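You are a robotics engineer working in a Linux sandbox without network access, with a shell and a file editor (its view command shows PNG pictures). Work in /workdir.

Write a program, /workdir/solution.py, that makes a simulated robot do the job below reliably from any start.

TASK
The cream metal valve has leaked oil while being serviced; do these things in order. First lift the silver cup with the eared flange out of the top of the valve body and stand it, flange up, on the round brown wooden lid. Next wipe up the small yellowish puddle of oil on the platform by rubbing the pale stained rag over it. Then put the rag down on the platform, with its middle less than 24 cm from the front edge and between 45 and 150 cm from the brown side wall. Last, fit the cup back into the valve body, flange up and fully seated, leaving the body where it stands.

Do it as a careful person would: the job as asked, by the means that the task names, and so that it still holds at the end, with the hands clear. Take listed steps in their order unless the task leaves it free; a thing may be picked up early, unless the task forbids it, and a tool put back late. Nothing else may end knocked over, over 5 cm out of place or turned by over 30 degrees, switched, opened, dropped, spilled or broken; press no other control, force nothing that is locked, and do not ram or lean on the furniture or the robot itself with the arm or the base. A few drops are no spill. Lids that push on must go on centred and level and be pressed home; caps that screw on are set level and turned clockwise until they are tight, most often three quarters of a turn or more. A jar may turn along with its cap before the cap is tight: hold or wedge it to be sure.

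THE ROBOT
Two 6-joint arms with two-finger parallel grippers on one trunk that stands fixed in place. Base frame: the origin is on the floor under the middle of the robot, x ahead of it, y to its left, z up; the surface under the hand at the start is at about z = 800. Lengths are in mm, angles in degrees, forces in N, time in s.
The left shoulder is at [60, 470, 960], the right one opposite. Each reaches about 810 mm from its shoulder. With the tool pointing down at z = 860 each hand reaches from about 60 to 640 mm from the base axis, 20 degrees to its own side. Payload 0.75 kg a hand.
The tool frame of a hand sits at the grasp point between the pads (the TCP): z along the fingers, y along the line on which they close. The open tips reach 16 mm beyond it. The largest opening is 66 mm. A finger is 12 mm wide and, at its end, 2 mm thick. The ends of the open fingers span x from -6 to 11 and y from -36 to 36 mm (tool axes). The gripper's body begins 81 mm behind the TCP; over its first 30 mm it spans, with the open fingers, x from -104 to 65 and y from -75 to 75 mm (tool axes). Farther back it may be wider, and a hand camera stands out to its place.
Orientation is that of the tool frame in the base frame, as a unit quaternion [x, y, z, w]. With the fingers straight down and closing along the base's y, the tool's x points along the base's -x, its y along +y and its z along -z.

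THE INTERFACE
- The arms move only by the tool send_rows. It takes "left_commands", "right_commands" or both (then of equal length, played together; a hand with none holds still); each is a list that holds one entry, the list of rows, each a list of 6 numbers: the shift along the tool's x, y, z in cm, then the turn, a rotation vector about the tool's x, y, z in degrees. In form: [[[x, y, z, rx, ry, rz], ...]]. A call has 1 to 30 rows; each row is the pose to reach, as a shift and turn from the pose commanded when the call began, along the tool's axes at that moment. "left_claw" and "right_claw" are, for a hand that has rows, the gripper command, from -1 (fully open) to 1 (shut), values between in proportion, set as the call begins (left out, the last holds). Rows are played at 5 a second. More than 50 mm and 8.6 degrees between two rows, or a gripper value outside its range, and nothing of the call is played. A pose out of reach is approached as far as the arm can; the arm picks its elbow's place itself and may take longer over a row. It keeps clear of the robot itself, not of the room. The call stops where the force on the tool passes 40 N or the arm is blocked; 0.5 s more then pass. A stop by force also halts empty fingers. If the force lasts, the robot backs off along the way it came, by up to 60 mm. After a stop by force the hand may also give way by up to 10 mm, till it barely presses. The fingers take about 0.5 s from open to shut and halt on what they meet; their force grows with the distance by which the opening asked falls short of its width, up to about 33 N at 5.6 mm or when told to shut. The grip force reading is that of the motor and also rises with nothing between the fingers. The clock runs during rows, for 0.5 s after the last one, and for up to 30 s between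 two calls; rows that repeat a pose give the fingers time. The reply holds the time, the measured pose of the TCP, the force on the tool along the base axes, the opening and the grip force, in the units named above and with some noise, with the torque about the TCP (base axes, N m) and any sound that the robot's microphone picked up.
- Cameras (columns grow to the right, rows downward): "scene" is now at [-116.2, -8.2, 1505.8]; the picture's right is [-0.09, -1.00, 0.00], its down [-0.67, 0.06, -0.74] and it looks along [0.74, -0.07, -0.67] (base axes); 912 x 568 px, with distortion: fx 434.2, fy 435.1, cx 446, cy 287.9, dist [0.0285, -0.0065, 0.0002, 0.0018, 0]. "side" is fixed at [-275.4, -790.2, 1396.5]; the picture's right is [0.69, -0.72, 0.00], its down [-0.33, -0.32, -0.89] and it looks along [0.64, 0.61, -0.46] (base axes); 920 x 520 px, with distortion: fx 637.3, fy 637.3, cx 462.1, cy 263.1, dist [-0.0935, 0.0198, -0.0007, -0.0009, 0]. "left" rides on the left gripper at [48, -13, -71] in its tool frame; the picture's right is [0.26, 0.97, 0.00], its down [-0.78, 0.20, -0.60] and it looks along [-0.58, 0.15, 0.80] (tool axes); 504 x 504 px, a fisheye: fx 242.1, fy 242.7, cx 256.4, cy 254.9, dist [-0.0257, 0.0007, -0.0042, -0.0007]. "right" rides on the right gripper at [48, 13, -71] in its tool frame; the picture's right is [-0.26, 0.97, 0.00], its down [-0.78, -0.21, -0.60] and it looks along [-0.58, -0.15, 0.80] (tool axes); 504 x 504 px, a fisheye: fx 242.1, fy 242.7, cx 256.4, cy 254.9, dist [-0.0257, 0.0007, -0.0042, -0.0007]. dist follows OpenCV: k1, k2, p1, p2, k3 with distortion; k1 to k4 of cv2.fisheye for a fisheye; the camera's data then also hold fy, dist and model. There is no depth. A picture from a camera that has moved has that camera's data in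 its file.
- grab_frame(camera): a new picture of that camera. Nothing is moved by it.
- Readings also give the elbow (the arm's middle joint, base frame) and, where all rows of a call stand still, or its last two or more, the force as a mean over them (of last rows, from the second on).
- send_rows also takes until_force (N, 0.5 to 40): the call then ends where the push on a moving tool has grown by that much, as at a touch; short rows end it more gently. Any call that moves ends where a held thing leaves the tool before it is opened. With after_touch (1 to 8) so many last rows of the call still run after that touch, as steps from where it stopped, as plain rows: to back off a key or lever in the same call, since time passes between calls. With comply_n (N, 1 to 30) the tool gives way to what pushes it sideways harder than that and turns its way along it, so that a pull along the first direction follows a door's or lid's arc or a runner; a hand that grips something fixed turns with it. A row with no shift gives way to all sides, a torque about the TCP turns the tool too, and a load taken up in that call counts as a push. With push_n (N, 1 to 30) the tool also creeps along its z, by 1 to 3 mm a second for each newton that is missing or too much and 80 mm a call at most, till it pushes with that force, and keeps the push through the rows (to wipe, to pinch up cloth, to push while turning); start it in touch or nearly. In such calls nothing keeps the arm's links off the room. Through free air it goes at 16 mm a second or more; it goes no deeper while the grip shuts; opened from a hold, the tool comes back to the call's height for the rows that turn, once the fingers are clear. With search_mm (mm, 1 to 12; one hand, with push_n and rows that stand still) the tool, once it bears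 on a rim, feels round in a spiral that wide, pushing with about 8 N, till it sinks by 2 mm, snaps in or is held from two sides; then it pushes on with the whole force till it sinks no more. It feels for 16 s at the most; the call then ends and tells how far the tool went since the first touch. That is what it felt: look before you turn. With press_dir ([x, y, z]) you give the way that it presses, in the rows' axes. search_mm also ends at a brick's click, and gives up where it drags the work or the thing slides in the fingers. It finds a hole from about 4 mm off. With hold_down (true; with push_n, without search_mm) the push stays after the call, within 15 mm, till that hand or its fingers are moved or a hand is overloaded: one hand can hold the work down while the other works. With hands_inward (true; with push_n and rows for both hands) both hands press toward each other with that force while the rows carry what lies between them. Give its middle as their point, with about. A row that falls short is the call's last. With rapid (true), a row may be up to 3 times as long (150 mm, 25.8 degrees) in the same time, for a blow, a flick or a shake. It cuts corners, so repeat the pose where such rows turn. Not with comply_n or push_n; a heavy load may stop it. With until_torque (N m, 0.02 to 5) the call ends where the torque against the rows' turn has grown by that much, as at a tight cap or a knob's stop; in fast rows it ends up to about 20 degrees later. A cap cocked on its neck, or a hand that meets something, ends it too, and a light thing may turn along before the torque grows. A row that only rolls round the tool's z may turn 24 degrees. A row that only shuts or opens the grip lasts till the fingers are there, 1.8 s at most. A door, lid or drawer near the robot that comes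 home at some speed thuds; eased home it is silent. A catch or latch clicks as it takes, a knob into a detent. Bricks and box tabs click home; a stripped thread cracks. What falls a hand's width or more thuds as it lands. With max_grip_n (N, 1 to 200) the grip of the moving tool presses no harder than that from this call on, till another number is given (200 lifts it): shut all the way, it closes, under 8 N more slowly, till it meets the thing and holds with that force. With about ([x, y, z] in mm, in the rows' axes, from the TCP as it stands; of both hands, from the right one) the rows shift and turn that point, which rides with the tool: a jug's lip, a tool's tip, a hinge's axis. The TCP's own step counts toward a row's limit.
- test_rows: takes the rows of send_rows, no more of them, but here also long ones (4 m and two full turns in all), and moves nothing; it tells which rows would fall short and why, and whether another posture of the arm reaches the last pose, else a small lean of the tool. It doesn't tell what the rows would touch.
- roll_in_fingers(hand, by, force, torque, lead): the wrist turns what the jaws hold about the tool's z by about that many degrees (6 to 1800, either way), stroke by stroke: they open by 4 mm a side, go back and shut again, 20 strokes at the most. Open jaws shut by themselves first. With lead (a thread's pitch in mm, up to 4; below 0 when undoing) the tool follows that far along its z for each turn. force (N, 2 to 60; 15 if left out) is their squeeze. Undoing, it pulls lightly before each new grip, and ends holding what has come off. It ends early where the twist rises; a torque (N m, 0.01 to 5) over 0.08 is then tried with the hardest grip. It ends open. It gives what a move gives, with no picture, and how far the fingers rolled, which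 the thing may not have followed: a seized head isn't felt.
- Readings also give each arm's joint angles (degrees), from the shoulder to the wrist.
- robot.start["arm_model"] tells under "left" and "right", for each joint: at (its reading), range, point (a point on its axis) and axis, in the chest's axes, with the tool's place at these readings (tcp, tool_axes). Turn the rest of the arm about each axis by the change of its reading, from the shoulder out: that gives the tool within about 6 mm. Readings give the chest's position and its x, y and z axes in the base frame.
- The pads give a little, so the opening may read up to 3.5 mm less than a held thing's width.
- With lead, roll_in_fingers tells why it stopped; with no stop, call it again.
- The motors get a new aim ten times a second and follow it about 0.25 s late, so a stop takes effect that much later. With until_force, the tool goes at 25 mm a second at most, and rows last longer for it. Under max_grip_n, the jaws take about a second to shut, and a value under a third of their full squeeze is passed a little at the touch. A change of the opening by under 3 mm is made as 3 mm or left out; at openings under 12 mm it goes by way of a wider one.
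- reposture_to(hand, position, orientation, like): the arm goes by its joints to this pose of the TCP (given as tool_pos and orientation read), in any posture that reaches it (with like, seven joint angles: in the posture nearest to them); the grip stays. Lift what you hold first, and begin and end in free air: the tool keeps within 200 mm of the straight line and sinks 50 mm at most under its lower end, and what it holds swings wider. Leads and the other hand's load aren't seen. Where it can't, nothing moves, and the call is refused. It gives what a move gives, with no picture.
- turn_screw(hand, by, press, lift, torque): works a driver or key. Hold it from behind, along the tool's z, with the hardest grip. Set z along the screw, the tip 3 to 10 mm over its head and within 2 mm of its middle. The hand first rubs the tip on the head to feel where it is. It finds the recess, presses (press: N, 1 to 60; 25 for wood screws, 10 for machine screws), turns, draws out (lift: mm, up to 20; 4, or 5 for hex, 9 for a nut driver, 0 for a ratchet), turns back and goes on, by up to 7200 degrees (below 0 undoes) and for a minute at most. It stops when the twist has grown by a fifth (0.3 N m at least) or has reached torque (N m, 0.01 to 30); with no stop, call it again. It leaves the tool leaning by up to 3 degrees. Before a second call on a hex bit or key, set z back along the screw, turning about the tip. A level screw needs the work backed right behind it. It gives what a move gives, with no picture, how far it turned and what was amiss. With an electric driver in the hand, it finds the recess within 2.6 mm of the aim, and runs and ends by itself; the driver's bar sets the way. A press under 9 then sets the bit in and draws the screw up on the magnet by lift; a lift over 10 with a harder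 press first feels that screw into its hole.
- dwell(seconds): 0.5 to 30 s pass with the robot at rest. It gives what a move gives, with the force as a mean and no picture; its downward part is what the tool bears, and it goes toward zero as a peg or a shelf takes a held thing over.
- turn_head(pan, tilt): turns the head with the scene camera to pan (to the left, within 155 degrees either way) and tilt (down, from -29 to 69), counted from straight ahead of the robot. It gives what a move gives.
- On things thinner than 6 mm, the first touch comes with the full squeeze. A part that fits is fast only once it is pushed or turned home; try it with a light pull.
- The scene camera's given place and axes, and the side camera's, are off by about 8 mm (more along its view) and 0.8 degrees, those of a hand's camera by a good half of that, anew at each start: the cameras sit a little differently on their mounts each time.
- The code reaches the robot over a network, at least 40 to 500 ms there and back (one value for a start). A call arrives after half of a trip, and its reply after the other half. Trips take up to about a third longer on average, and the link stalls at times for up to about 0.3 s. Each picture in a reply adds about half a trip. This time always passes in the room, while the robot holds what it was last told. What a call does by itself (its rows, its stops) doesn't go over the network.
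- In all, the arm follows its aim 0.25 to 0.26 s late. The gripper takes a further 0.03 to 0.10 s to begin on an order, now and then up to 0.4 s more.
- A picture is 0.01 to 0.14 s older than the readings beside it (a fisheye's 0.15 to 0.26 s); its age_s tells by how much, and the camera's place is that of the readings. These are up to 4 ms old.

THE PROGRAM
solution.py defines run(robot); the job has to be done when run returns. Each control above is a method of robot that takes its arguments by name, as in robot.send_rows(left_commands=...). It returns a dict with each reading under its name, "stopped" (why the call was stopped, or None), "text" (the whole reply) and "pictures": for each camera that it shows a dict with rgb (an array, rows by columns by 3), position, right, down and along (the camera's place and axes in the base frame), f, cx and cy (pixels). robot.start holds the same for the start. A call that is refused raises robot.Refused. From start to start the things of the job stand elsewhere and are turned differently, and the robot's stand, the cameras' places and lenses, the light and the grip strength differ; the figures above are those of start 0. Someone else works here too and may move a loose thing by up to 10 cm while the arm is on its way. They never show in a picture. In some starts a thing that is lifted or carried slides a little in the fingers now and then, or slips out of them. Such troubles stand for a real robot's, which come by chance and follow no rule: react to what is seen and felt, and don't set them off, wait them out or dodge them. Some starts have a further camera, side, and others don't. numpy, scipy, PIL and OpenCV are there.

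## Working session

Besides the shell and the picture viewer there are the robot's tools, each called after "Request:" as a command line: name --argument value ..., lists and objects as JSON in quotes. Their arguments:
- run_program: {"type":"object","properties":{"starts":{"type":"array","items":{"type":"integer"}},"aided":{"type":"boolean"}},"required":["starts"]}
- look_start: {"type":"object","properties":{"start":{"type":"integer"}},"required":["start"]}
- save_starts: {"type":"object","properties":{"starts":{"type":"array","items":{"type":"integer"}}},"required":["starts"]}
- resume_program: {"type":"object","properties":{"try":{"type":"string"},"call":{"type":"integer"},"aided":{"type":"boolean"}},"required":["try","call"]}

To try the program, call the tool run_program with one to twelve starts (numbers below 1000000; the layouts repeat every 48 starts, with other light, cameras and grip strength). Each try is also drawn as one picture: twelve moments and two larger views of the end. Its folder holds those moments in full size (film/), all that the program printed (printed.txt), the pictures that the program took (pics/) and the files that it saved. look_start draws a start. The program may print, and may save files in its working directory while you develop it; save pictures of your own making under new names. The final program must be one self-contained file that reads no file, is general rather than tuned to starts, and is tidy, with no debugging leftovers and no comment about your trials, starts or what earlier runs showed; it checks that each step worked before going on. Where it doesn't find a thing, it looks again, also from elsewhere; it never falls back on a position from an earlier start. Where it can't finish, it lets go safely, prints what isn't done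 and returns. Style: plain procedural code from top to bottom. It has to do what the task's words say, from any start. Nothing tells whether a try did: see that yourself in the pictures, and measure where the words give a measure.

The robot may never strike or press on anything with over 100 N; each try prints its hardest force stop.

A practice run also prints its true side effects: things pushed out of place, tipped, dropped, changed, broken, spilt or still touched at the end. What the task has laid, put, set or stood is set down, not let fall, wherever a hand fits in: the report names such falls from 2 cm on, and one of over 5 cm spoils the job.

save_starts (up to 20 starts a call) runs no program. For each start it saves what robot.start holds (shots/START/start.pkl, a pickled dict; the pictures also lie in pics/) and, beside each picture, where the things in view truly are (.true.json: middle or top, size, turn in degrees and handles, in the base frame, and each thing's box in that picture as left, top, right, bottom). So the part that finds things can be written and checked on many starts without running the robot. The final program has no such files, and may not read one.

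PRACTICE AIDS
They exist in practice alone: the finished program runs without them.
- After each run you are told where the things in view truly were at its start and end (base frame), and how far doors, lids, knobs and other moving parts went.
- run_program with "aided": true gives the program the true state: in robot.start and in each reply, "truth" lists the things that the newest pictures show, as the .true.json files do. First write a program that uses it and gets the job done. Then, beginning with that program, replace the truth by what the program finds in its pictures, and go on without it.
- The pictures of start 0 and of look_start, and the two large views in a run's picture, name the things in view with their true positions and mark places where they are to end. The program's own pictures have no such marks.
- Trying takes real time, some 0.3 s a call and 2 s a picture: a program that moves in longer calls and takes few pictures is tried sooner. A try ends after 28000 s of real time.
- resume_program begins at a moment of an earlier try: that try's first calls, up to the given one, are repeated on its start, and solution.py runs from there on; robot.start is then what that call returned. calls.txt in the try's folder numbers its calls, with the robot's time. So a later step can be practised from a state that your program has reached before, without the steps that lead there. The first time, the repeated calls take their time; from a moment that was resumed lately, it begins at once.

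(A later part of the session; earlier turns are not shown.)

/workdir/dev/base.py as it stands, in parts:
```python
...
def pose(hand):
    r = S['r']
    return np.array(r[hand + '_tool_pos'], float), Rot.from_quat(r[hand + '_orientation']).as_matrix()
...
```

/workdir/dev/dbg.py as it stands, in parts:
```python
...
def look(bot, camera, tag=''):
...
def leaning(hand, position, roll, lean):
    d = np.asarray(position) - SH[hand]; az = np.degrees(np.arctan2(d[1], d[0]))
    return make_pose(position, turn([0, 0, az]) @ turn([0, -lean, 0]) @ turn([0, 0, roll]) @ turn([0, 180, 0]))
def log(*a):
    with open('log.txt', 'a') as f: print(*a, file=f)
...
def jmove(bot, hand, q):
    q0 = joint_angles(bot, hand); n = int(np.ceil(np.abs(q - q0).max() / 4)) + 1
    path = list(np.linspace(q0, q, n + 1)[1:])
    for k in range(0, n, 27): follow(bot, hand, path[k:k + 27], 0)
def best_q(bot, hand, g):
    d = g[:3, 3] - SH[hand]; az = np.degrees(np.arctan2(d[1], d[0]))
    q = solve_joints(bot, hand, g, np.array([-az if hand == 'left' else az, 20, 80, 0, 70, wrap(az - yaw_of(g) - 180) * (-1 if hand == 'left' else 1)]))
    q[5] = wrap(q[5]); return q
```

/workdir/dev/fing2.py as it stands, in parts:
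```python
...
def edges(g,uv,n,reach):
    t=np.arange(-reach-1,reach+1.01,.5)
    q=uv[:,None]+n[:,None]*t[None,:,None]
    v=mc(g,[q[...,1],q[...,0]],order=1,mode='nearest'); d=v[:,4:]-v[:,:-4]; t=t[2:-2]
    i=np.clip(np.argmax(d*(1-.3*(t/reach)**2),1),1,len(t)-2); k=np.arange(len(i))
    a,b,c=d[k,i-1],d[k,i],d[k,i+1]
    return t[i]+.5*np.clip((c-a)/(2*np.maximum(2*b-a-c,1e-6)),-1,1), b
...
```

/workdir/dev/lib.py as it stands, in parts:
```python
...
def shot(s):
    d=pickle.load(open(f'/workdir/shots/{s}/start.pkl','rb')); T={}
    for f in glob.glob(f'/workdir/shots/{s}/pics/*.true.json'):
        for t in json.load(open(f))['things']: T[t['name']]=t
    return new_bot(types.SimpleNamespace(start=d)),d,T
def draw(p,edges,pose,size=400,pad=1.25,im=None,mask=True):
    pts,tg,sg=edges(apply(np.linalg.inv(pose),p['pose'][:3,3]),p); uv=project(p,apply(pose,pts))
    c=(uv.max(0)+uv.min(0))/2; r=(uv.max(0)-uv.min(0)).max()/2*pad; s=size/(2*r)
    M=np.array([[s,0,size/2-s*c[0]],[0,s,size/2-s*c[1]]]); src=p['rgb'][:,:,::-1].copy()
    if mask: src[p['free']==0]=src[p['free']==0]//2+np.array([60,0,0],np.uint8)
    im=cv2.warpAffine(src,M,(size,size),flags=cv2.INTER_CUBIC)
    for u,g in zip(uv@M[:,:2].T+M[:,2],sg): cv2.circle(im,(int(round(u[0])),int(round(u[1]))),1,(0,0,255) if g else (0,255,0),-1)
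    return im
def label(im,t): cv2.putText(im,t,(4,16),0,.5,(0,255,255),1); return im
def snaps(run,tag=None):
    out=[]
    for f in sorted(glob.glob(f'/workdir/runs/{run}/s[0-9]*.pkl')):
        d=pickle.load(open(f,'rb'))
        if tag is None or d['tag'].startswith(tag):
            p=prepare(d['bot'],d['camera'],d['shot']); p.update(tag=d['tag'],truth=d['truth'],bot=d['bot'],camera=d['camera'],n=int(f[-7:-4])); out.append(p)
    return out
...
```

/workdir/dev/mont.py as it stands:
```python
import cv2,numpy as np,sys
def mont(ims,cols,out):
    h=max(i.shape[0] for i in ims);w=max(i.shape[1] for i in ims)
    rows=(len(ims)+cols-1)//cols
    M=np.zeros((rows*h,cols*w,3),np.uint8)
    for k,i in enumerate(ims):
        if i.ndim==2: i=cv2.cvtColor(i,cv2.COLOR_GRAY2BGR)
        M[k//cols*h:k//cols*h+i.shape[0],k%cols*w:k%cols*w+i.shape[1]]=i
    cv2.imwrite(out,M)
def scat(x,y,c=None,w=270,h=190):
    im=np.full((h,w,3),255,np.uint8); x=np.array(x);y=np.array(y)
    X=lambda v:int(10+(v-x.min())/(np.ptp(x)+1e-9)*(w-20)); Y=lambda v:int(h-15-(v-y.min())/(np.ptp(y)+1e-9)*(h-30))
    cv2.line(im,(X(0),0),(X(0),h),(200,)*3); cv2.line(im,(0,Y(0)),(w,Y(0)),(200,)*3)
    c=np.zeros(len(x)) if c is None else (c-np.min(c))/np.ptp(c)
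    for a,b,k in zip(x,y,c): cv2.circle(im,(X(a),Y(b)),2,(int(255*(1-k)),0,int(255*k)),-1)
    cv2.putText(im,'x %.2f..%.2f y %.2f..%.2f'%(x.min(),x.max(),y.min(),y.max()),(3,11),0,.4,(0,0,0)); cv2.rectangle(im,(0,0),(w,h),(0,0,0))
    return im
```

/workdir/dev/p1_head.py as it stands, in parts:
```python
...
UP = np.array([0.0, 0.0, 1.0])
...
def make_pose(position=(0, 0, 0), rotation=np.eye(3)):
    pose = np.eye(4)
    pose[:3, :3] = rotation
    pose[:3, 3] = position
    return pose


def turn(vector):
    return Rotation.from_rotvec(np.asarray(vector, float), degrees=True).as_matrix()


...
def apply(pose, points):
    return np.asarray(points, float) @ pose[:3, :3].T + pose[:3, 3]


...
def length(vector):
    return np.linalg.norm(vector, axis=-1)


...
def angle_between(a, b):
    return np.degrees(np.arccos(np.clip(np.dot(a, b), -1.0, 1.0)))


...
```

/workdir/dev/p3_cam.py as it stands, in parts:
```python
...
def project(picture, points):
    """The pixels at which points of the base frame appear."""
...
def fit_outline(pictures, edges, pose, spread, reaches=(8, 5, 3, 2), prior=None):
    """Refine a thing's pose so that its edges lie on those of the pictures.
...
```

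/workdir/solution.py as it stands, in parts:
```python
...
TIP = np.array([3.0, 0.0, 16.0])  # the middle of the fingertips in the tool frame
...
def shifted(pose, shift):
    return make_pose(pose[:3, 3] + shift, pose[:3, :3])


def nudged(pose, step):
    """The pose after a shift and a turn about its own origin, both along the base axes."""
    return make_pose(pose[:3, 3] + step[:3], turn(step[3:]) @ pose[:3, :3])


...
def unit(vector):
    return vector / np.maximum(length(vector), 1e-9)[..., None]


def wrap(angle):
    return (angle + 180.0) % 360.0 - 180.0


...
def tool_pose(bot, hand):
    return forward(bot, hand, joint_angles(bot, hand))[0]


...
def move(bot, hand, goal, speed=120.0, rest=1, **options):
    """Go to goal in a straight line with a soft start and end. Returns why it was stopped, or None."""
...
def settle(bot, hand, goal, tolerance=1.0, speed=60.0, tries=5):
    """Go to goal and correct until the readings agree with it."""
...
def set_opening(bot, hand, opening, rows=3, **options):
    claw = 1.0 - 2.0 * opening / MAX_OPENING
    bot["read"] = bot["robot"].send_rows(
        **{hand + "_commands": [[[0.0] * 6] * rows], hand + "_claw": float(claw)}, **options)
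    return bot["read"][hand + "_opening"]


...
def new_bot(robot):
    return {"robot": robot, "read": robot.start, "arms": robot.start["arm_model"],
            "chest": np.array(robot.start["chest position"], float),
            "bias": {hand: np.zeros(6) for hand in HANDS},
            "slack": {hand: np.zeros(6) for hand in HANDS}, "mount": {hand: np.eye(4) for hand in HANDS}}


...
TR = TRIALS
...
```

View /workdir/start0/pics/000_scene.png

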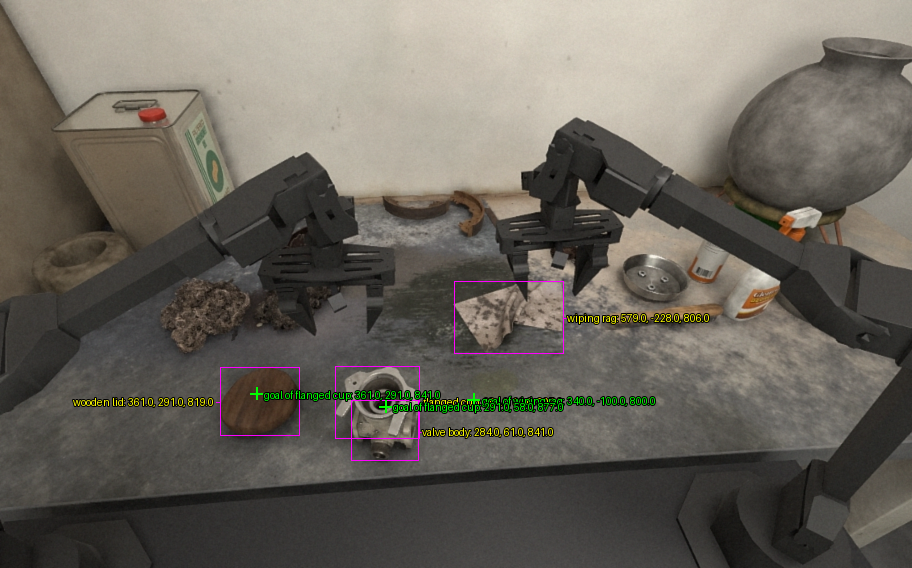

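```bash
cd /workdir/dev; cat > t3.py <<'E'
from lib import *
for s in range(36):
    bot,d,T=shot(s)
    v=T['valve body seat']['top']; l=T['wooden lid']['centre']; r=T['wiping rag']
    print(s, v[:2], T['flanged cup']['yaw'], 'lid',l[:2], 'rag', r['centre'], r.get('yaw'), 'dL %.0f dR %.0f lidL %.0f lidR %.0f'%(length(np.array(v[:2])-[60,470]),length(np.array(v[:2])-[60,-470]),length(np.array(l[:2])-[60,470]),length(np.array(l[:2])-[60,-470])), d['head pan, tilt'], 'side' in d['pictures'])
print(T.keys()); print(d['arm_model']['left']); print(d['arm_model']['right'])
E
python3 t3.py; cat ../runs/006_start0/calls.txt | head -100 | cut -c1-150
```

```text
0 [291.0, 58.0] -114.0 lid [361.0, 291.0] rag [579.0, -228.0, 806.0] None dL 472 dR 576 lidL 350 lidR 818 [-5.1, 42.3] True
1 [391.0, 47.0] 40.0 lid [434.0, 235.0] rag [579.0, -278.0, 806.0] None dL 537 dR 614 lidL 442 lidR 798 [9.2, 52.5] True
2 [324.0, 143.0] -104.0 lid [373.0, 322.0] rag [579.0, -278.0, 806.0] None dL 420 dR 667 lidL 346 lidR 852 [-8.9, 54.1] True
3 [388.0, -9.0] 1.0 lid [459.0, 219.0] rag [579.0, -278.0, 806.0] None dL 581 dR 566 lidL 471 lidR 796 [-3.8, 47.7] True
4 [371.0, 39.0] 133.0 lid [306.0, 256.0] rag [579.0, -278.0, 806.0] None dL 531 dR 596 lidL 326 lidR 767 [0.8, 53.2] True
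5 [434.0, 138.0] 26.0 lid [279.0, 137.0] rag [579.0, -228.0, 806.0] None dL 500 dR 714 lidL 399 lidR 645 [-13.8, 43.8] True
6 [397.0, -42.0] 161.0 lid [282.0, 118.0] rag [579.0, -278.0, 806.0] None dL 613 dR 545 lidL 416 lidR 629 [-5.9, 55.7] True
7 [369.0, 101.0] -167.0 lid [334.0, 279.0] rag [579.0, -278.0, 806.0] None dL 481 dR 649 lidL 334 lidR 798 [-6.0, 47.2] True
8 [430.0, -137.0] -96.0 lid [402.0, 240.0] rag [579.0, -328.0, 806.0] None dL 711 dR 498 lidL 412 lidR 788 [1.9, 44.2] True
9 [403.0, -36.0] 142.0 lid [407.0, 229.0] rag [579.0, -328.0, 806.0] None dL 611 dR 553 lidL 422 lidR 780 [-3.7, 44.8] True
10 [377.0, 30.0] 15.0 lid [362.0, 359.0] rag [579.0, -178.0, 806.0] None dL 542 dR 592 lidL 322 lidR 882 [-2.4, 51.6] True
11 [317.0, -27.0] 122.0 lid [350.0, 205.0] rag [579.0, -328.0, 806.0] None dL 560 dR 512 lidL 393 lidR 735 [5.8, 51.0] True
12 [448.0, -9.0] 153.0 lid [318.0, 394.0] rag [579.0, -228.0, 806.0] None dL 616 dR 603 lidL 269 lidR 902 [-7.0, 50.4] True
13 [462.0, 0.0] 87.0 lid [436.0, 227.0] rag [579.0, -278.0, 806.0] None dL 618 dR 618 lidL 448 lidR 792 [-1.0, 45.0] True
14 [458.0, 46.0] 76.0 lid [308.0, 215.0] rag [579.0, -328.0, 806.0] None dL 582 dR 652 lidL 356 lidR 729 [-10.4, 51.9] True
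15 [414.0, 116.0] -18.0 lid [291.0, 291.0] rag [579.0, -328.0, 806.0] None dL 501 dR 685 lidL 292 lidR 795 [2.4, 45.3] True
16 [311.0, 82.0] 128.0 lid [315.0, 324.0] rag [579.0, -278.0, 806.0] None dL 462 dR 606 lidL 294 lidR 834 [-1.1, 44.6] True
17 [466.0, -31.0] 88.0 lid [328.0, 342.0] rag [579.0, -278.0, 806.0] None dL 645 dR 598 lidL 297 lidR 855 [2.9, 39.7] True
18 [429.0, 119.0] 143.0 lid [270.0, 275.0] rag [579.0, -178.0, 806.0] None dL 509 dR 695 lidL 287 lidR 774 [0.4, 53.2] True
19 [439.0, -55.0] 33.0 lid [295.0, 269.0] rag [579.0, -328.0, 806.0] None dL 648 dR 562 lidL 309 lidR 775 [-4.4, 45.0] True
20 [386.0, 104.0] -144.0 lid [308.0, 327.0] rag [579.0, -178.0, 806.0] None dL 490 dR 660 lidL 286 lidR 835 [-5.6, 44.2] True
21 [382.0, 21.0] 39.0 lid [362.0, 222.0] rag [579.0, -278.0, 806.0] None dL 553 dR 587 lidL 391 lidR 755 [13.2, 44.8] True
22 [405.0, 15.0] -96.0 lid [413.0, 205.0] rag [579.0, -278.0, 806.0] None dL 571 dR 595 lidL 441 lidR 762 [-3.6, 53.5] True
23 [447.0, -15.0] 60.0 lid [279.0, 268.0] rag [579.0, -228.0, 806.0] None dL 620 dR 597 lidL 298 lidR 770 [-9.9, 49.7] True
24 [371.0, 10.0] 72.0 lid [454.0, 185.0] rag [579.0, -328.0, 806.0] None dL 555 dR 572 lidL 486 lidR 764 [-9.5, 53.8] True
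25 [320.0, 44.0] 4.0 lid [399.0, 226.0] rag [579.0, -228.0, 806.0] None dL 499 dR 576 lidL 418 lidR 774 [-1.0, 51.2] True
26 [382.0, 91.0] 6.0 lid [286.0, 288.0] rag [579.0, -278.0, 806.0] None dL 497 dR 647 lidL 290 lidR 791 [-6.9, 46.3] True
27 [411.0, -69.0] 131.0 lid [406.0, 270.0] rag [579.0, -328.0, 806.0] None dL 643 dR 533 lidL 400 lidR 817 [-7.1, 50.8] True
28 [411.0, -36.0] 91.0 lid [348.0, 279.0] rag [579.0, -278.0, 806.0] None dL 616 dR 558 lidL 346 lidR 802 [15.7, 40.4] True
29 [428.0, 76.0] 151.0 lid [296.0, 272.0] rag [579.0, -228.0, 806.0] None dL 539 dR 658 lidL 308 lidR 779 [-12.6, 44.2] True
30 [350.0, -82.0] -32.0 lid [279.0, 247.0] rag [579.0, -328.0, 806.0] None dL 624 dR 484 lidL 313 lidR 750 [-7.1, 46.1] True
31 [315.0, 86.0] 0.0 lid [308.0, 274.0] rag [579.0, -228.0, 806.0] None dL 461 dR 612 lidL 316 lidR 784 [-10.0, 45.1] True
32 [448.0, 34.0] -159.0 lid [354.0, 224.0] rag [579.0, -278.0, 806.0] None dL 584 dR 636 lidL 383 lidR 754 [11.4, 45.9] True
33 [413.0, 49.0] 111.0 lid [262.0, 206.0] rag [579.0, -278.0, 806.0] None dL 549 dR 628 lidL 332 lidR 706 [-1.2, 47.1] True
34 [352.0, 9.0] 163.0 lid [367.0, 242.0] rag [579.0, -328.0, 806.0] None dL 546 dR 561 lidL 382 lidR 775 [2.7, 47.8] True
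35 [403.0, -59.0] 77.0 lid [290.0, 291.0] rag [579.0, -328.0, 806.0] None dL 630 dR 535 lidL 291 lidR 795 [-3.0, 48.1] True
dict_keys(['flanged cup', 'wooden lid', 'wiping rag', 'platform front strip', 'valve body seat', 'valve body', 'plaster chip', 'oily cotton waste', 'flake of brake lining'])
{'at': [62.22, 29.41, 0.0, 46.98, -0.01, 104.4, 62.13], 'range': [[-175.0, 175.0], [-104.0, 70.0], [0.0, 0.0], [2.0, 178.0], [-175.0, 175.0], [-105.0, 126.0], [-175.0, 175.0]], 'point': [[60.0, 470.0, -48.1], [60.0, 470.0, 0.0], [60.0, 470.0, 0.0], [152.8, 293.8, 232.1], [243.4, 121.8, 279.2], [288.7, 35.8, 302.7], [288.1, 37.1, 198.0]], 'axis': [[0.0, 0.0, -1.0], [0.8848, 0.466, 0.0], [0.0, 0.0, 0.0], [0.8848, 0.466, 0.0], [-0.453, 0.8599, -0.2353], [0.8847, 0.4661, 0.0002], [0.0063, -0.0123, 0.9999]], 'slides': [False, False, False, False, False, False, False], 'tcp': [287.5, 38.2, 103.0], 'tool_axes': [[-1.0, 0.0007, 0.0055], [0.0008, 0.9999, 0.0123], [-0.0055, 0.0123, -0.9999]]}
{'at': [35.27, 7.1, 0.0, 80.22, 0.03, 93.3, 35.12], 'range': [[-175.0, 175.0], [-104.0, 70.0], [0.0, 0.0], [2.0, 178.0], [-175.0, 175.0], [-105.0, 126.0], [-175.0, 175.0]], 'point': [[60.0, -470.0, -48.0], [60.0, -470.0, 0.0], [60.0, -470.0, 0.0], [138.5, -414.5, 290.3], [301.6, -299.1, 299.7], [383.2, -241.4, 304.4], [382.2, -242.0, 199.6]], 'axis': [[0.0, 0.0, 1.0], [-0.5774, 0.8164, 0.0], [0.0, 0.0, 0.0], [-0.5774, 0.8164, 0.0], [0.8156, 0.5768, 0.0467], [-0.5774, 0.8164, 0.0006], [-0.0093, -0.0058, -0.9999]], 'slides': [False, False, False, False, False, False, False], 'tcp': [381.4, -242.6, 104.6], 'tool_axes': [[-1.0, -0.0019, 0.0085], [-0.0019, 1.0, -0.0058], [-0.0085, -0.0058, -0.9999]]}
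1 1.1 s dwell
2 1.2 s grab_frame
3 2.5 s send_rows
4 3.6 s dwell
5 3.6 s grab_frame
6 5.9 s send_rows
7 7.3 s dwell
8 7.3 s grab_frame
9 8.8 s send_rows
10 9.8 s dwell
11 9.9 s grab_frame
12 11.2 s send_rows
13 14.3 s send_rows
14 16.1 s send_rows
15 17.2 s dwell
16 17.2 s grab_frame
17 23.4 s send_rows
18 24.6 s dwell
19 24.7 s grab_frame
20 26.4 s send_rows
21 28.4 s send_rows
22 29.5 s send_rows
23 30.7 s send_rows
24 31.7 s dwell
25 31.8 s grab_frame
26 36.2 s send_rows
27 38.0 s send_rows
28 39.1 s send_rows
29 40.3 s send_rows
30 41.5 s send_rows
31 42.5 s dwell
32 42.6 s grab_frame
33 43.8 s dwell
34 43.9 s grab_frame
35 45.3 s send_rows
36 46.3 s dwell
37 46.4 s grab_frame
38 47.7 s dwell
39 47.7 s grab_frame
40 49.8 s send_rows
41 50.8 s dwell
42 50.9 s grab_frame
43 52.1 s dwell
44 52.2 s grab_frame
45 62.8 s dwell
46 63.8 s dwell
47 63.9 s grab_frame
48 67.1 s send_rows
49 68.1 s dwell
50 68.2 s grab_frame
51 70.5 s send_rows
52 71.7 s send_rows
53 72.8 s send_rows
54 74.0 s send_rows
55 75.1 s send_rows
56 76.9 s send_rows
57 78.0 s dwell
58 78.0 s grab_frame
59 79.4 s send_rows
60 80.4 s dwell
61 80.5 s grab_frame
62 82.1 s send_rows
63 83.1 s dwell
64 83.2 s grab_frame
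65 85.6 s send_rows
66 86.6 s dwell
67 86.7 s grab_frame
68 88.5 s send_rows
69 94.7 s send_rows
70 95.8 s dwell
71 95.8 s grab_frame
72 99.4 s send_rows
73 100.5 s dwell
74 100.5 s grab_frame
75 102.7 s send_rows
76 103.8 s dwell
77 103.8 s grab_frame
78 108.9 s send_rows
79 109.9 s dwell
80 110.0 s grab_frame
81 116.1 s send_rows
82 117.1 s send_rows
83 118.1 s dwell
84 118.2 s grab_frame
85 118.3 s grab_frame
```

```bash
cd /workdir/dev; cat >> p3_cam.py <<'E'
def best_fit(picture, edges, poses, spread, tries=6):
    """Rank many poses by how near their outlines come to edges of the right direction, and refine the best."""
    down, across = np.gradient(ndimage.gaussian_filter(picture["grey"], 1.0))
    strength = np.hypot(down, across) + 0.04
    nearness = np.array([ndimage.gaussian_filter(ndimage.maximum_filter(
        np.maximum((np.cos(angle) * across + np.sin(angle) * down) / strength, 0) ** 6, 5), 1.5)
        for angle in np.arange(16) * np.pi / 8])
    points, tangents, signed = edges(apply(np.linalg.inv(poses[0]), picture["pose"][:3, 3]), picture)
    ends = np.stack([points[signed][::2], (points + 0.1 * tangents)[signed][::2]])
    pixels, ahead = project(picture, np.einsum("pij,enj->epni", poses[:, :3, :3], ends) + poses[:, None, :3, 3])
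    ways = np.round(np.arctan2(ahead[..., 0] - pixels[..., 0], pixels[..., 1] - ahead[..., 1]) * 8 / np.pi).astype(int) % 16
    columns, rows = np.moveaxis(np.clip(np.round(pixels).astype(int), 0, np.array(strength.shape[::-1]) - 1), -1, 0)
    scores = ((nearness[ways, rows, columns] - 0.2) * picture["free"][rows, columns]).sum(axis=1)
    fits = [fit_outline([picture], edges, poses[index], spread, (10, 6, 4, 3, 2, 2))
            for index in [0, *np.argsort(-scores)[:tries]]]
    return max(fits, key=lambda fit: fit[1])


def scattered(pose, spread, pivot=None, count=4000):
    """The pose and many others around it, shifted along the base axes and turned about pivot."""
    pivot = pose[:3, 3] if pivot is None else pivot
    steps = np.random.default_rng(0).uniform(-1, 1, (count, 6)) * spread
    steps[0] = 0.0
    poses = np.tile(pose, (count, 1, 1))
    poses[:, :3, 3] -= pivot
    poses[:, :3] = turn(steps[:, 3:]) @ poses[:, :3]
    poses[:, :3, 3] += pivot + steps[:, :3]
    return poses


E
cat > t3.py <<'E'
from lib import *
ims=[]
for run in ('007_start0','008_start0'):
    last=None
    for p in snaps(run):
        t=p['truth'].get('flanged cup')
        if t is None: continue
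        R=turn([0,0,t['yaw']]); g=make_pose(np.array(t['centre'])-R@[.4,-4.6,-27.2],R)
        t0=time.time(); pose,q=best_fit(p,cup_edges,scattered(g,[8,8,8,22,22,10],np.array(t['centre'])),[20,20,20,20,20,20])
        if p['tag']=='wait' or q<.7:
            print(p['n'],p['tag'],'%.2f'%q,t['centre'],t['yaw'],t['tilt'],apply(pose,[.4,-4.6,-27.2])-t['centre'],'%.1f'%angle_between(pose[:3,2],UP),'%.1fs'%(time.time()-t0))
            ims.append(label(draw(p,cup_edges,pose,300),'%d %.2f'%(p['n'],q)))
mont(ims[:24],6,'m.png')
E
python3 t3.py
```

```text
2 wait 0.80 [357.0, 291.0, 886.0] -113.0 0 [1.06 1.78 1.22] 0.8 0.6s
5 wait 0.85 [359.0, 290.0, 886.0] -110.0 2 [1.21 2.6  0.69] 2.2 0.7s
8 wait 0.74 [359.0, 293.0, 883.0] -109.0 1 [1.58 3.96 0.61] 1.2 0.6s
11 wait 0.74 [355.0, 292.0, 882.0] -109.0 8 [ 0.34  4.83 -0.62] 6.9 0.5s
2 wait 0.78 [354.0, 290.0, 883.0] -113.0 7 [1.31 1.2  1.26] 6.5 0.6s
5 wait 0.85 [361.0, 293.0, 885.0] -104.0 3 [0.8  0.25 0.85] 3.3 0.7s
8 wait 0.85 [361.0, 301.0, 884.0] -103.0 9 [ 1.48 -0.08  0.71] 9.7 0.7s
11 wait 0.80 [361.0, 297.0, 879.0] -106.0 7 [ 1.48 -0.25  1.39] 7.9 0.8s
14 wait 0.81 [347.0, 295.0, 884.0] -104.0 5 [1.33 0.31 1.01] 5.9 0.7s
17 wait 0.84 [360.0, 299.0, 879.0] -111.0 3 [1.28 0.34 2.06] 3.2 0.7s
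20 wait 0.82 [345.0, 294.0, 883.0] -94.0 2 [1.75 0.14 1.43] 3.0 0.7s
23 wait 0.85 [361.0, 299.0, 880.0] -109.0 1 [1.3  0.59 1.14] 0.8 0.7s
26 wait 0.87 [372.0, 294.0, 874.0] -115.0 21 [ 1.66  4.29 -1.53] 20.5 0.7s
29 wait 0.91 [332.0, 330.0, 866.0] -126.0 0 [ 3.09  4.33 -0.08] 0.2 0.7s
32 wait 0.76 [295.0, 368.0, 835.0] -131.0 37 [3.45 2.67 0.53] 36.7 0.7s
33 pre 0.66 [295.0, 368.0, 835.0] -131.0 37 [15.8  -6.52 13.74] 34.2 0.7s
```

View /workdir/dev/m.png

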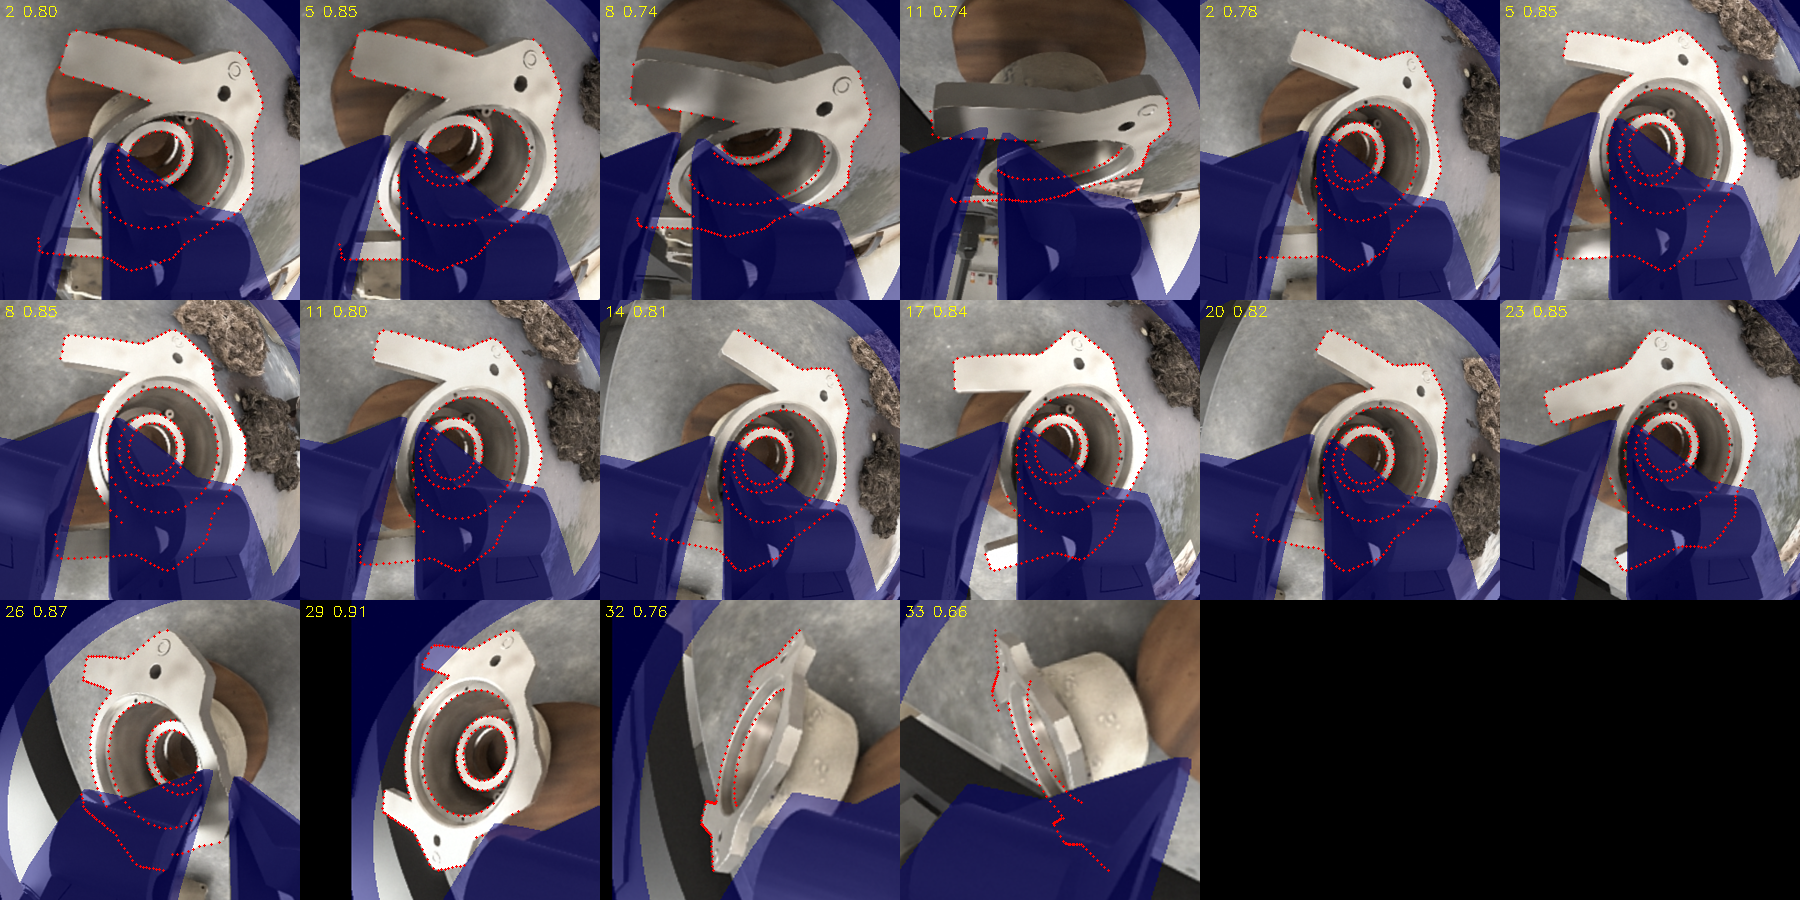

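```bash
cd /workdir/dev; cat >> dbg.py <<'E'
def grip3(phi, flip, lean, tilt, depth, r, x):
    R = turn([tilt, 0, 0]) @ turn([0, lean, 0]) @ turn([0, 0, 180 * flip]) @ turn([0, 180, 0])
    return make_pose(rotation=turn([0, 0, phi - 90])) @ make_pose(np.array([x, r, -depth]) - R @ TIP, R)
def decode(G, flip):
    R = G[:3, :3] @ (turn([0, 0, 180 * flip]) @ turn([0, 180, 0])).T
    a, tilt, lean = Rotation.from_matrix(R).as_euler('ZXY', degrees=True)
    x, r, z = turn([0, 0, -a]) @ apply(G, TIP)
    return np.array([wrap(a + 90), flip, lean, tilt, -z, r, x])
E
cat > e6.py <<'E'
def run(robot):
    inv = np.linalg.inv
    bot = new_bot(robot)
    bot['mount']['left'] = nudged(np.eye(4), np.array([5, 1.9, -4.8, 0, .4, .1])); bot['bias']['left'] = np.array([-0.2, 0.4, -0.3, -0.7, -0.3, -0.7])
    home = cup = make_pose([363, 289, 894], turn([0, 0, -114]))
    jmove(bot, 'right', best_q(bot, 'right', leaning('right', [350, -400, 1080], 0, 0)))
    for tr in TR:
        G = grip3(*tr[:7]); g = cup @ G; w = tr[7]; flip = tr[1]
        out = -(g[:3, :3] @ [0, 0, 1.]); out = unit(UP - g[:3, 1] * g[2, 1])
        q = best_q(bot, 'left', shifted(g, [0, 0, 90])); log('---   ', np.array(tr, float), q)
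        if abs(q[5]) > 170 or q[4] > 122: continue
        jmove(bot, 'left', q); set_opening(bot, 'left', w)
        settle(bot, 'left', shifted(g, out * (tr[4] + 15)))
        p = look(bot, 'left', 'pre'); cup, qq = best_fit(p, cup_edges, scattered(cup, [10, 10, 8, 4, 4, 10]), [20] * 6); g = cup @ G
        if qq < .55: log('lost', qq); return
        def seen(tag):
            p = look(bot, 'left', tag); pose, q = best_fit(p, cup_edges, scattered(p['tool'] @ inv(G), [4, 4, 4, 15, 15, 15], p['tool'][:3, 3]), [20] * 6)
            log(tag.ljust(6), np.r_[decode(inv(pose) @ p['tool'], flip), bot['read']['left_opening']], '%.2f' % q, bot['read']['stopped'] or '')
            return inv(p['tool']) @ pose if q > .55 else inv(G)
        settle(bot, 'left', g, speed=40)
        set_opening(bot, 'left', 0)
        move(bot, 'left', shifted(g, [0, 0, 20]), 25); seen('lift')
        robot.dwell(seconds=15); H = seen('wait')
        move(bot, 'left', shifted(home, [0, 0, 8]) @ inv(H), 20); move(bot, 'left', shifted(home, [0, 0, -2]) @ inv(H), 20)
        set_opening(bot, 'left', w); g = tool_pose(bot, 'left'); cup = home
        move(bot, 'left', shifted(g, 40 * unit(UP - g[:3, 1] * g[2, 1])), 60); move(bot, 'left', shifted(g, [0, 0, 100]))
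E
mk(){ (cat p[0-9]_*.py; echo; cat dbg.py; echo "$2"; cat $1) > ../solution.py; }
mk e6.py "TR=[(52,1,0,-6,16,33,0,26),(52,1,-20,-6,16,33,2,26),(52,1,0,-18,14,32,0,26),(52,1,0,-30,12,31,0,26),(52,0,0,-6,16,33,0,26),(52,0,20,-6,16,33,-2,26),(128,0,0,-6,16,33,0,26),(128,0,20,-6,16,33,-2,26),(128,0,0,-25,13,31,0,26),(90,0,0,-28,18,32,0,30),(90,0,20,-28,18,32,-3,30),(90,0,0,0,7,42,0,30)]"
```

```text
(no output)
```

Request:
resume_program --try "006_start0" --call 83 --aided true

```text
start 0: the program ran to its end; ended at 636 s after 249 calls; force stops 0; side effects: none; picture: runs/009_start0/film.png
truly, at the start (base frame, mm): flanged cup middle [284.0, 60.0, 905.0], turned -114.0 degrees; wooden lid middle [361.0, 291.0, 819.0], turned 85.0 degrees; wiping rag middle [579.0, -228.0, 806.0], its own corners [[458.0, -143.0, 801.0], [508.0, -322.0, 801.0], [663.0, -364.0, 801.0], [610.0, -90.0, 801.0]], 78% lying open; platform front strip top [340.0, -100.0, 800.0], turned -90.0 degrees; valve body seat top [291.0, 58.0, 877.0], turned -102.0 degrees; valve body middle [284.0, 61.0, 841.0], turned -102.0 degrees
truly, at the end (base frame, mm): flanged cup middle [357.0, 286.0, 866.0], turned -113.0 degrees; wooden lid middle [361.0, 291.0, 819.0], turned 85.0 degrees; wiping rag middle [579.0, -228.0, 806.0], its own corners [[458.0, -143.0, 801.0], [508.0, -322.0, 801.0], [663.0, -364.0, 801.0], [610.0, -90.0, 801.0]], 78% lying open; platform front strip top [340.0, -100.0, 800.0], turned -90.0 degrees; valve body seat top [288.0, 61.0, 877.0], turned -104.0 degrees; valve body middle [281.0, 64.0, 841.0], turned -104.0 degrees; plaster chip middle [576.0, 349.0, 802.0], turned -60.0 degrees; flake of brake lining middle [548.0, 396.0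, 801.0], turned -82.0 degrees; oily cotton waste middle [639.0, 273.0, 819.0]; pale cotton waste middle [616.0, 474.0, 825.0]; wire brush middle [515.0, -550.0, 820.0], turned -86.0 degrees; degreaser spray trigger middle [527.0, -716.0, 1025.0], turned to -0.0 degrees (shut 0.0, open 20.0); nut middle [614.0, -565.0, 818.0], turned -50.0 degrees; steel parts dish middle [640.0, -580.0, 821.0], turned -90.0 degrees; degreaser spray middle [540.0, -750.0, 935.0], turned -70.0 degrees; nut middle [666.0, -565.0, 818.0], turned -70.0 degrees
truly, parts that move: degreaser spray trigger turns from 0 (shut) to 20 (open) degrees: -0 at the start, -0 to -0 on the way, -0 at the end
```

```bash
cd /workdir; cat runs/009*/log.txt
```

```text
---    [52.  1.  0. -6. 16. 33.  0. 26.] [34.6  9.8 92.3 -2.7 83.2 63. ]
lift   [48.9  1.  -0.3 -6.2 17.4 34.2 -1.4  9.4] 0.87 
wait   [49.   1.  -0.3 -6.3 17.4 34.7 -1.7  9.4] 0.88 
---    [ 52.   1. -20.  -6.  16.  33.   2.  26.] [26.2 17.2 84.4 12.8 94.9 54.4]
lift   [ 52.1   1.  -20.7 -14.7  13.3  34.1   0.6   9.9] 0.90 
wait   [ 52.2   1.  -20.6 -15.2  13.1  34.4   0.2   9.8] 0.87 
---    [ 52.   1.   0. -18.  14.  32.   0.  26.] [37.1 17.4 82.8 -7.5 96.1 65.4]
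lift   [ 50.9   1.    0.5 -32.4  12.4  33.   -0.7   9.2] 0.81 
wait   [ 51.    1.    0.4 -32.9  12.4  33.1  -0.9   9.2] 0.78 
---    [ 52.   1.   0. -30.  12.  31.   0.  26.] [ 39.2  25.3  73.7 -11.8 108.7  66.1]
lift   [ 50.9   1.   -0.1 -31.5  12.2  33.   -1.1   9.2] 0.83 
wait   [ 51.    1.   -0.1 -32.   12.5  32.9  -1.    9.2] 0.84 
---    [52.  0.  0. -6. 16. 33.  0. 26.] [  35.3    9.3   93.    -2.7   83.  -116.2]
lift   [52.   0.  -0.1 -9.7 16.8 36.1 -0.7  9.8] 0.84 
wait   [ 51.9   0.   -0.2 -10.8  16.7  35.9  -0.6   9.8] 0.85 
---    [52.  0. 20. -6. 16. 33. -2. 26.] [  45.1    4.8  101.7  -21.7   74.3 -101.9]
lift   [53.4  0.  19.7 -6.7 17.4 36.6 -1.9  9.4] 0.84 
wait   [53.3  0.  19.6 -7.2 17.5 36.4 -1.7  9.4] 0.84 
---    [128.   0.   0.  -6.  16.  33.   0.  26.] [ 25.5   8.6  94.    3.8  82.1 -51.2]
lift   [132.4   0.    0.6  -6.5  17.4  35.5   2.3   9.3] 0.82 
wait   [132.6   0.    0.3  -6.4  17.7  35.7   2.5   9.3] 0.82 
---    [128.   0.  20.  -6.  16.  33.  -2.  26.] [ 32.8  18.1  83.   -9.5  97.5 -44. ]
lift   [129.    0.   20.   -6.   15.2  35.5  -1.1   9.8] 0.85 
wait   [129.1   0.   20.   -6.2  15.5  35.4  -1.2   9.8] 0.85 
---    [128.   0.   0. -25.  13.  31.   0.  26.] [ 20.1  19.3  81.7  13.9  99.9 -56.1]
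lift   [133.3   0.    2.8 -32.1  14.   33.5   2.2   9. ] 0.83 
wait   [133.    0.    2.3 -32.8  14.1  33.5   1.8   9. ] 0.84 
---    [ 90.   0.   0. -28.  18.  32.   0.  30.] [ 29.3  27.   71.5   2.6 109.5 -84.5]
lift   [ 93.1   0.    2.3 -31.7  18.5  32.8   1.   12.4] 0.79 
wait   [ 93.3   0.    2.1 -31.9  18.8  32.9   1.1  12.4] 0.78 
---    [ 90.   0.  20. -28.  18.  32.  -3.  30.] [ 37.6  28.5  71.3 -14.2 111.1 -82.9]
lift   [ 91.7   0.   20.2 -28.9  19.4  33.   -3.3  13.3] 0.86 
wait   [ 91.8   0.   20.4 -29.1  19.5  32.9  -3.2  13.3] 0.86 
---    [90.  0.  0.  0.  7. 42.  0. 30.] [ 30.6   7.9  92.9  -0.   79.2 -83.5]
lift   [92.2  0.  -0.3 -0.4  6.9 43.1  1.1 12.6] 0.81 
wait   [91.9  0.   0.  -0.4  6.9 43.3  1.4 12.6] 0.81 
```

```bash
cd /workdir/dev; cat > mk <<'E'
#!/bin/bash
cd /workdir/dev; (cat p[0-9]_*.py; echo; cat dbg.py; echo "$2"; cat $1) > ../solution.py
E
chmod +x mk; ./mk e6.py "TR=[(52,1,0,-6,21,34.5,0,26),(52,1,-20,-6,21,34.5,2,26),(52,1,-30,-6,21,34.5,3,26),(52,0,30,-6,21,34.5,-3,26),(52,0,-15,-6,21,34.5,2,26),(128,0,-15,-6,21,34.5,2,26),(52,1,-20,-32,13,33,2,26),(52,0,20,-32,13,33,-2,26),(52,0,32,-32,13,33,-3,26),(128,0,32,-32,13,33,-3,26),(-90,1,0,-32,13,32.5,0,26),(-90,1,-20,-32,13,32.5,2,26),(-90,1,-32,-32,13,32.5,3,26),(-105,1,-20,-32,13,32.5,2,26),(-75,1,-20,-32,13,32.5,2,26),(-90,1,0,-20,17,32.5,0,26),(-90,1,0,-6,22,34,0,26),(-90,0,0,-6,22,34,0,26),(-90,1,-20,-6,22,34,2,26),(-90,1,-32,-6,22,34,3,26),(-90,1,15,-6,22,34,-2,26),(2,1,0,0,7,49.5,0,46),(2,1,-20,0,9,49.5,0,46)]"
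```

```text
(no output)
```

Request:
resume_program --try "006_start0" --call 83 --aided true

```text
start 0: the program ran to its end; ended at 1098 s after 460 calls; force stops 0; side effects: none; picture: runs/010_start0/film.png
truly, at the start (base frame, mm): flanged cup middle [284.0, 60.0, 905.0], turned -114.0 degrees; wooden lid middle [361.0, 291.0, 819.0], turned 85.0 degrees; wiping rag middle [579.0, -228.0, 806.0], its own corners [[458.0, -143.0, 801.0], [508.0, -322.0, 801.0], [663.0, -364.0, 801.0], [610.0, -90.0, 801.0]], 78% lying open; platform front strip top [340.0, -100.0, 800.0], turned -90.0 degrees; valve body seat top [291.0, 58.0, 877.0], turned -102.0 degrees; valve body middle [284.0, 61.0, 841.0], turned -102.0 degrees
truly, at the end (base frame, mm): flanged cup middle [357.0, 289.0, 866.0], turned -113.0 degrees; wooden lid middle [362.0, 291.0, 819.0], turned 85.0 degrees; wiping rag middle [579.0, -228.0, 806.0], its own corners [[458.0, -143.0, 801.0], [508.0, -322.0, 801.0], [663.0, -364.0, 801.0], [610.0, -90.0, 801.0]], 78% lying open; platform front strip top [340.0, -100.0, 800.0], turned -90.0 degrees; valve body seat top [288.0, 61.0, 877.0], turned -104.0 degrees; valve body middle [281.0, 64.0, 841.0], turned -104.0 degrees; flake of brake lining middle [548.0, 396.0, 801.0], turned -82.0 degrees; oily cotton waste middle [639.0, 273.0, 819.0]; wire brush middle [515.0, -550.0, 820.0], turned -86.0 degrees; degreaser spray trigger middle [527.0, -716.0, 1025.0], turned to -0.0 degrees (shut 0.0, open 20.0); pale cotton waste middle [616.0, 474.0, 825.0]; nut middle [614.0, -565.0, 818.0], turned -50.0 degrees; steel parts dish middle [640.0, -580.0, 821.0], turned -90.0 degrees; degreaser spray middle [540.0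, -750.0, 935.0], turned -70.0 degrees; nut middle [666.0, -565.0, 818.0], turned -70.0 degrees
truly, parts that move: degreaser spray trigger turns from 0 (shut) to 20 (open) degrees: -0 at the start, -0 to -0 on the way, -0 at the end
```

```bash
cd /workdir; grep -v lift runs/010*/log.txt
```

```text
---    [52.   1.   0.  -6.  21.  34.5  0.  26. ] [34.7 10.2 92.7 -2.7 82.4 63.1]
wait   [ 52.8   1.   -1.3 -14.5  20.8  31.8  -0.2   8.7] 0.85 
---    [ 52.    1.  -20.   -6.   21.   34.5   2.   26. ] [26.3 17.6 84.8 12.8 94.2 54.4]
wait   [ 54.    1.  -19.1  -6.8  20.6  34.4   3.4   9.9] 0.88 
---    [ 52.    1.  -30.   -6.   21.   34.5   3.   26. ] [ 22.8  21.9  81.3  19.7 100.3  51.9]
wait   [ 54.4   1.  -26.9 -10.   20.1  33.6   4.5  10. ] 0.89 
---    [52.   0.  30.  -6.  21.  34.5 -3.  26. ] [ 50.1   4.6 106.3 -32.5  71.3 -92.3]
wait   [ 55.5   0.   24.2 -15.2  21.   34.6  -4.3   9.4] 0.85 
---    [ 52.    0.  -15.   -6.   21.   34.5   2.   26. ] [  28.9   14.9   87.4    9.3   90.9 -123.2]
wait   [ 51.6   0.  -15.3  -7.8  21.8  35.    2.6   8.7] 0.84 
---    [128.    0.  -15.   -6.   21.   34.5   2.   26. ] [ 18.9   3.4 103.   16.7  71.  -61.5]
wait   [130.9   0.  -13.2 -15.1  20.2  33.3   3.5   8.1] 0.85 
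---    [ 52.   1. -20. -32.  13.  33.   2.  26.] [ 31.8  33.1  64.    3.  120.   66.2]
wait   [ 52.1   1.  -19.1 -28.9  13.3  32.7   1.6   9.6] 0.87 
---    [ 52.   0.  20. -32.  13.  33.  -2.  26.] [  48.3   21.4   83.3  -27.3  100.8 -108.6]
wait   [ 53.4   0.   21.3 -34.3  12.7  35.   -1.8   9.4] 0.89 
---    [ 52.   0.  32. -32.  13.  33.  -3.  26.] [  52.9   18.9   90.5  -36.7   95.8 -103.9]
wait   [ 52.1   0.   31.6 -32.7  13.1  35.2  -4.1   9.4] 0.92 
---    [128.   0.  32. -32.  13.  33.  -3.  26.] [ 29.7  36.9  60.7  -5.2 126.2 -57.1]
---    [-90.    1.    0.  -32.   13.   32.5   0.   26. ] [ 36.5 -25.  135.1 -10.6  39.  -71.1]
wait   [-95.4   1.   -2.3 -30.8  12.9  32.   -2.3   9.4] 0.78 
---    [-90.    1.  -20.  -32.   13.   32.5   2.   26. ] [ 52.9 -17.4 131.4 -41.2  55.2 -34.3]
wait   [-93.    1.  -20.4 -31.4  13.6  31.    0.7   9.9] 0.83 
---    [-90.    1.  -32.  -32.   13.   32.5   3.   26. ] [ 59.1 -10.  128.  -48.8  66.9 -23.3]
wait   [-90.    1.  -32.  -30.4  12.7  32.    3.6  10. ] 0.85 
---    [-105.     1.   -20.   -32.    13.    32.5    2.    26. ] [ 45.7 -23.4 136.4 -35.6  43.2 -56.3]
wait   [-106.1    1.   -20.4  -32.3   12.5   32.6    1.3    9. ] 0.85 
---    [-75.    1.  -20.  -32.   13.   32.5   2.   26. ] [ 56.6 -10.1 124.5 -40.9  66.2 -19.3]
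wait   [-80.9   1.  -21.4 -32.   13.   31.4   0.3   9.3] 0.83 
---    [-90.    1.    0.  -20.   17.   32.5   0.   26. ] [ 34.5 -18.1 126.3  -4.6  52.1 -77.4]
wait   [-92.3   1.   -0.8 -17.1  17.3  31.6  -1.6  10. ] 0.85 
---    [-90.   1.   0.  -6.  22.  34.   0.  26.] [ 32.7  -9.2 116.5  -1.   66.8 -80.9]
wait   [-92.4   1.   -0.7  -5.1  22.9  32.8  -1.2   8.7] 0.84 
---    [-90.   0.   0.  -6.  22.  34.   0.  26.] [ 31.6  -9.3 116.6  -0.8  66.7  97.8]
wait   [-90.4   0.    0.1  -6.7  20.8  34.1  -0.4   9.2] 0.81 
---    [-90.   1. -20.  -6.  22.  34.   2.  26.] [ 45.6  -4.6 114.3 -21.7  73.6 -60.6]
wait   [-89.9   1.  -20.2  -7.8  22.1  32.    2.8   8.8] 0.81 
---    [-90.   1. -32.  -6.  22.  34.   3.  26.] [ 51.7   0.1 113.  -31.3  79.9 -51.4]
wait   [-87.9   1.  -23.9 -12.4  21.   31.    3.7   8.8] 0.79 
---    [-90.   1.  15.  -6.  22.  34.  -2.  26.] [ 22.3  -9.3 117.9  16.5  66.7 -98.5]
wait   [-95.1   1.   15.4  -7.4  24.5  31.9  -3.9   7.9] 0.73 
---    [ 2.   1.   0.   0.   7.  49.5  0.  46. ] [38.4  2.7 99.6  0.  77.7 16.4]
wait   [ 0.8  1.  -0.2 -0.   8.2 49.  -1.1 27.8] 0.82 
---    [  2.    1.  -20.    0.    9.   49.5   0.   46. ] [35.7 16.6 83.7  4.7 99.1 13.6]
wait   [  3.3   1.  -23.5  -2.9   6.4  48.9   1.4  28.2] 0.89 
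```

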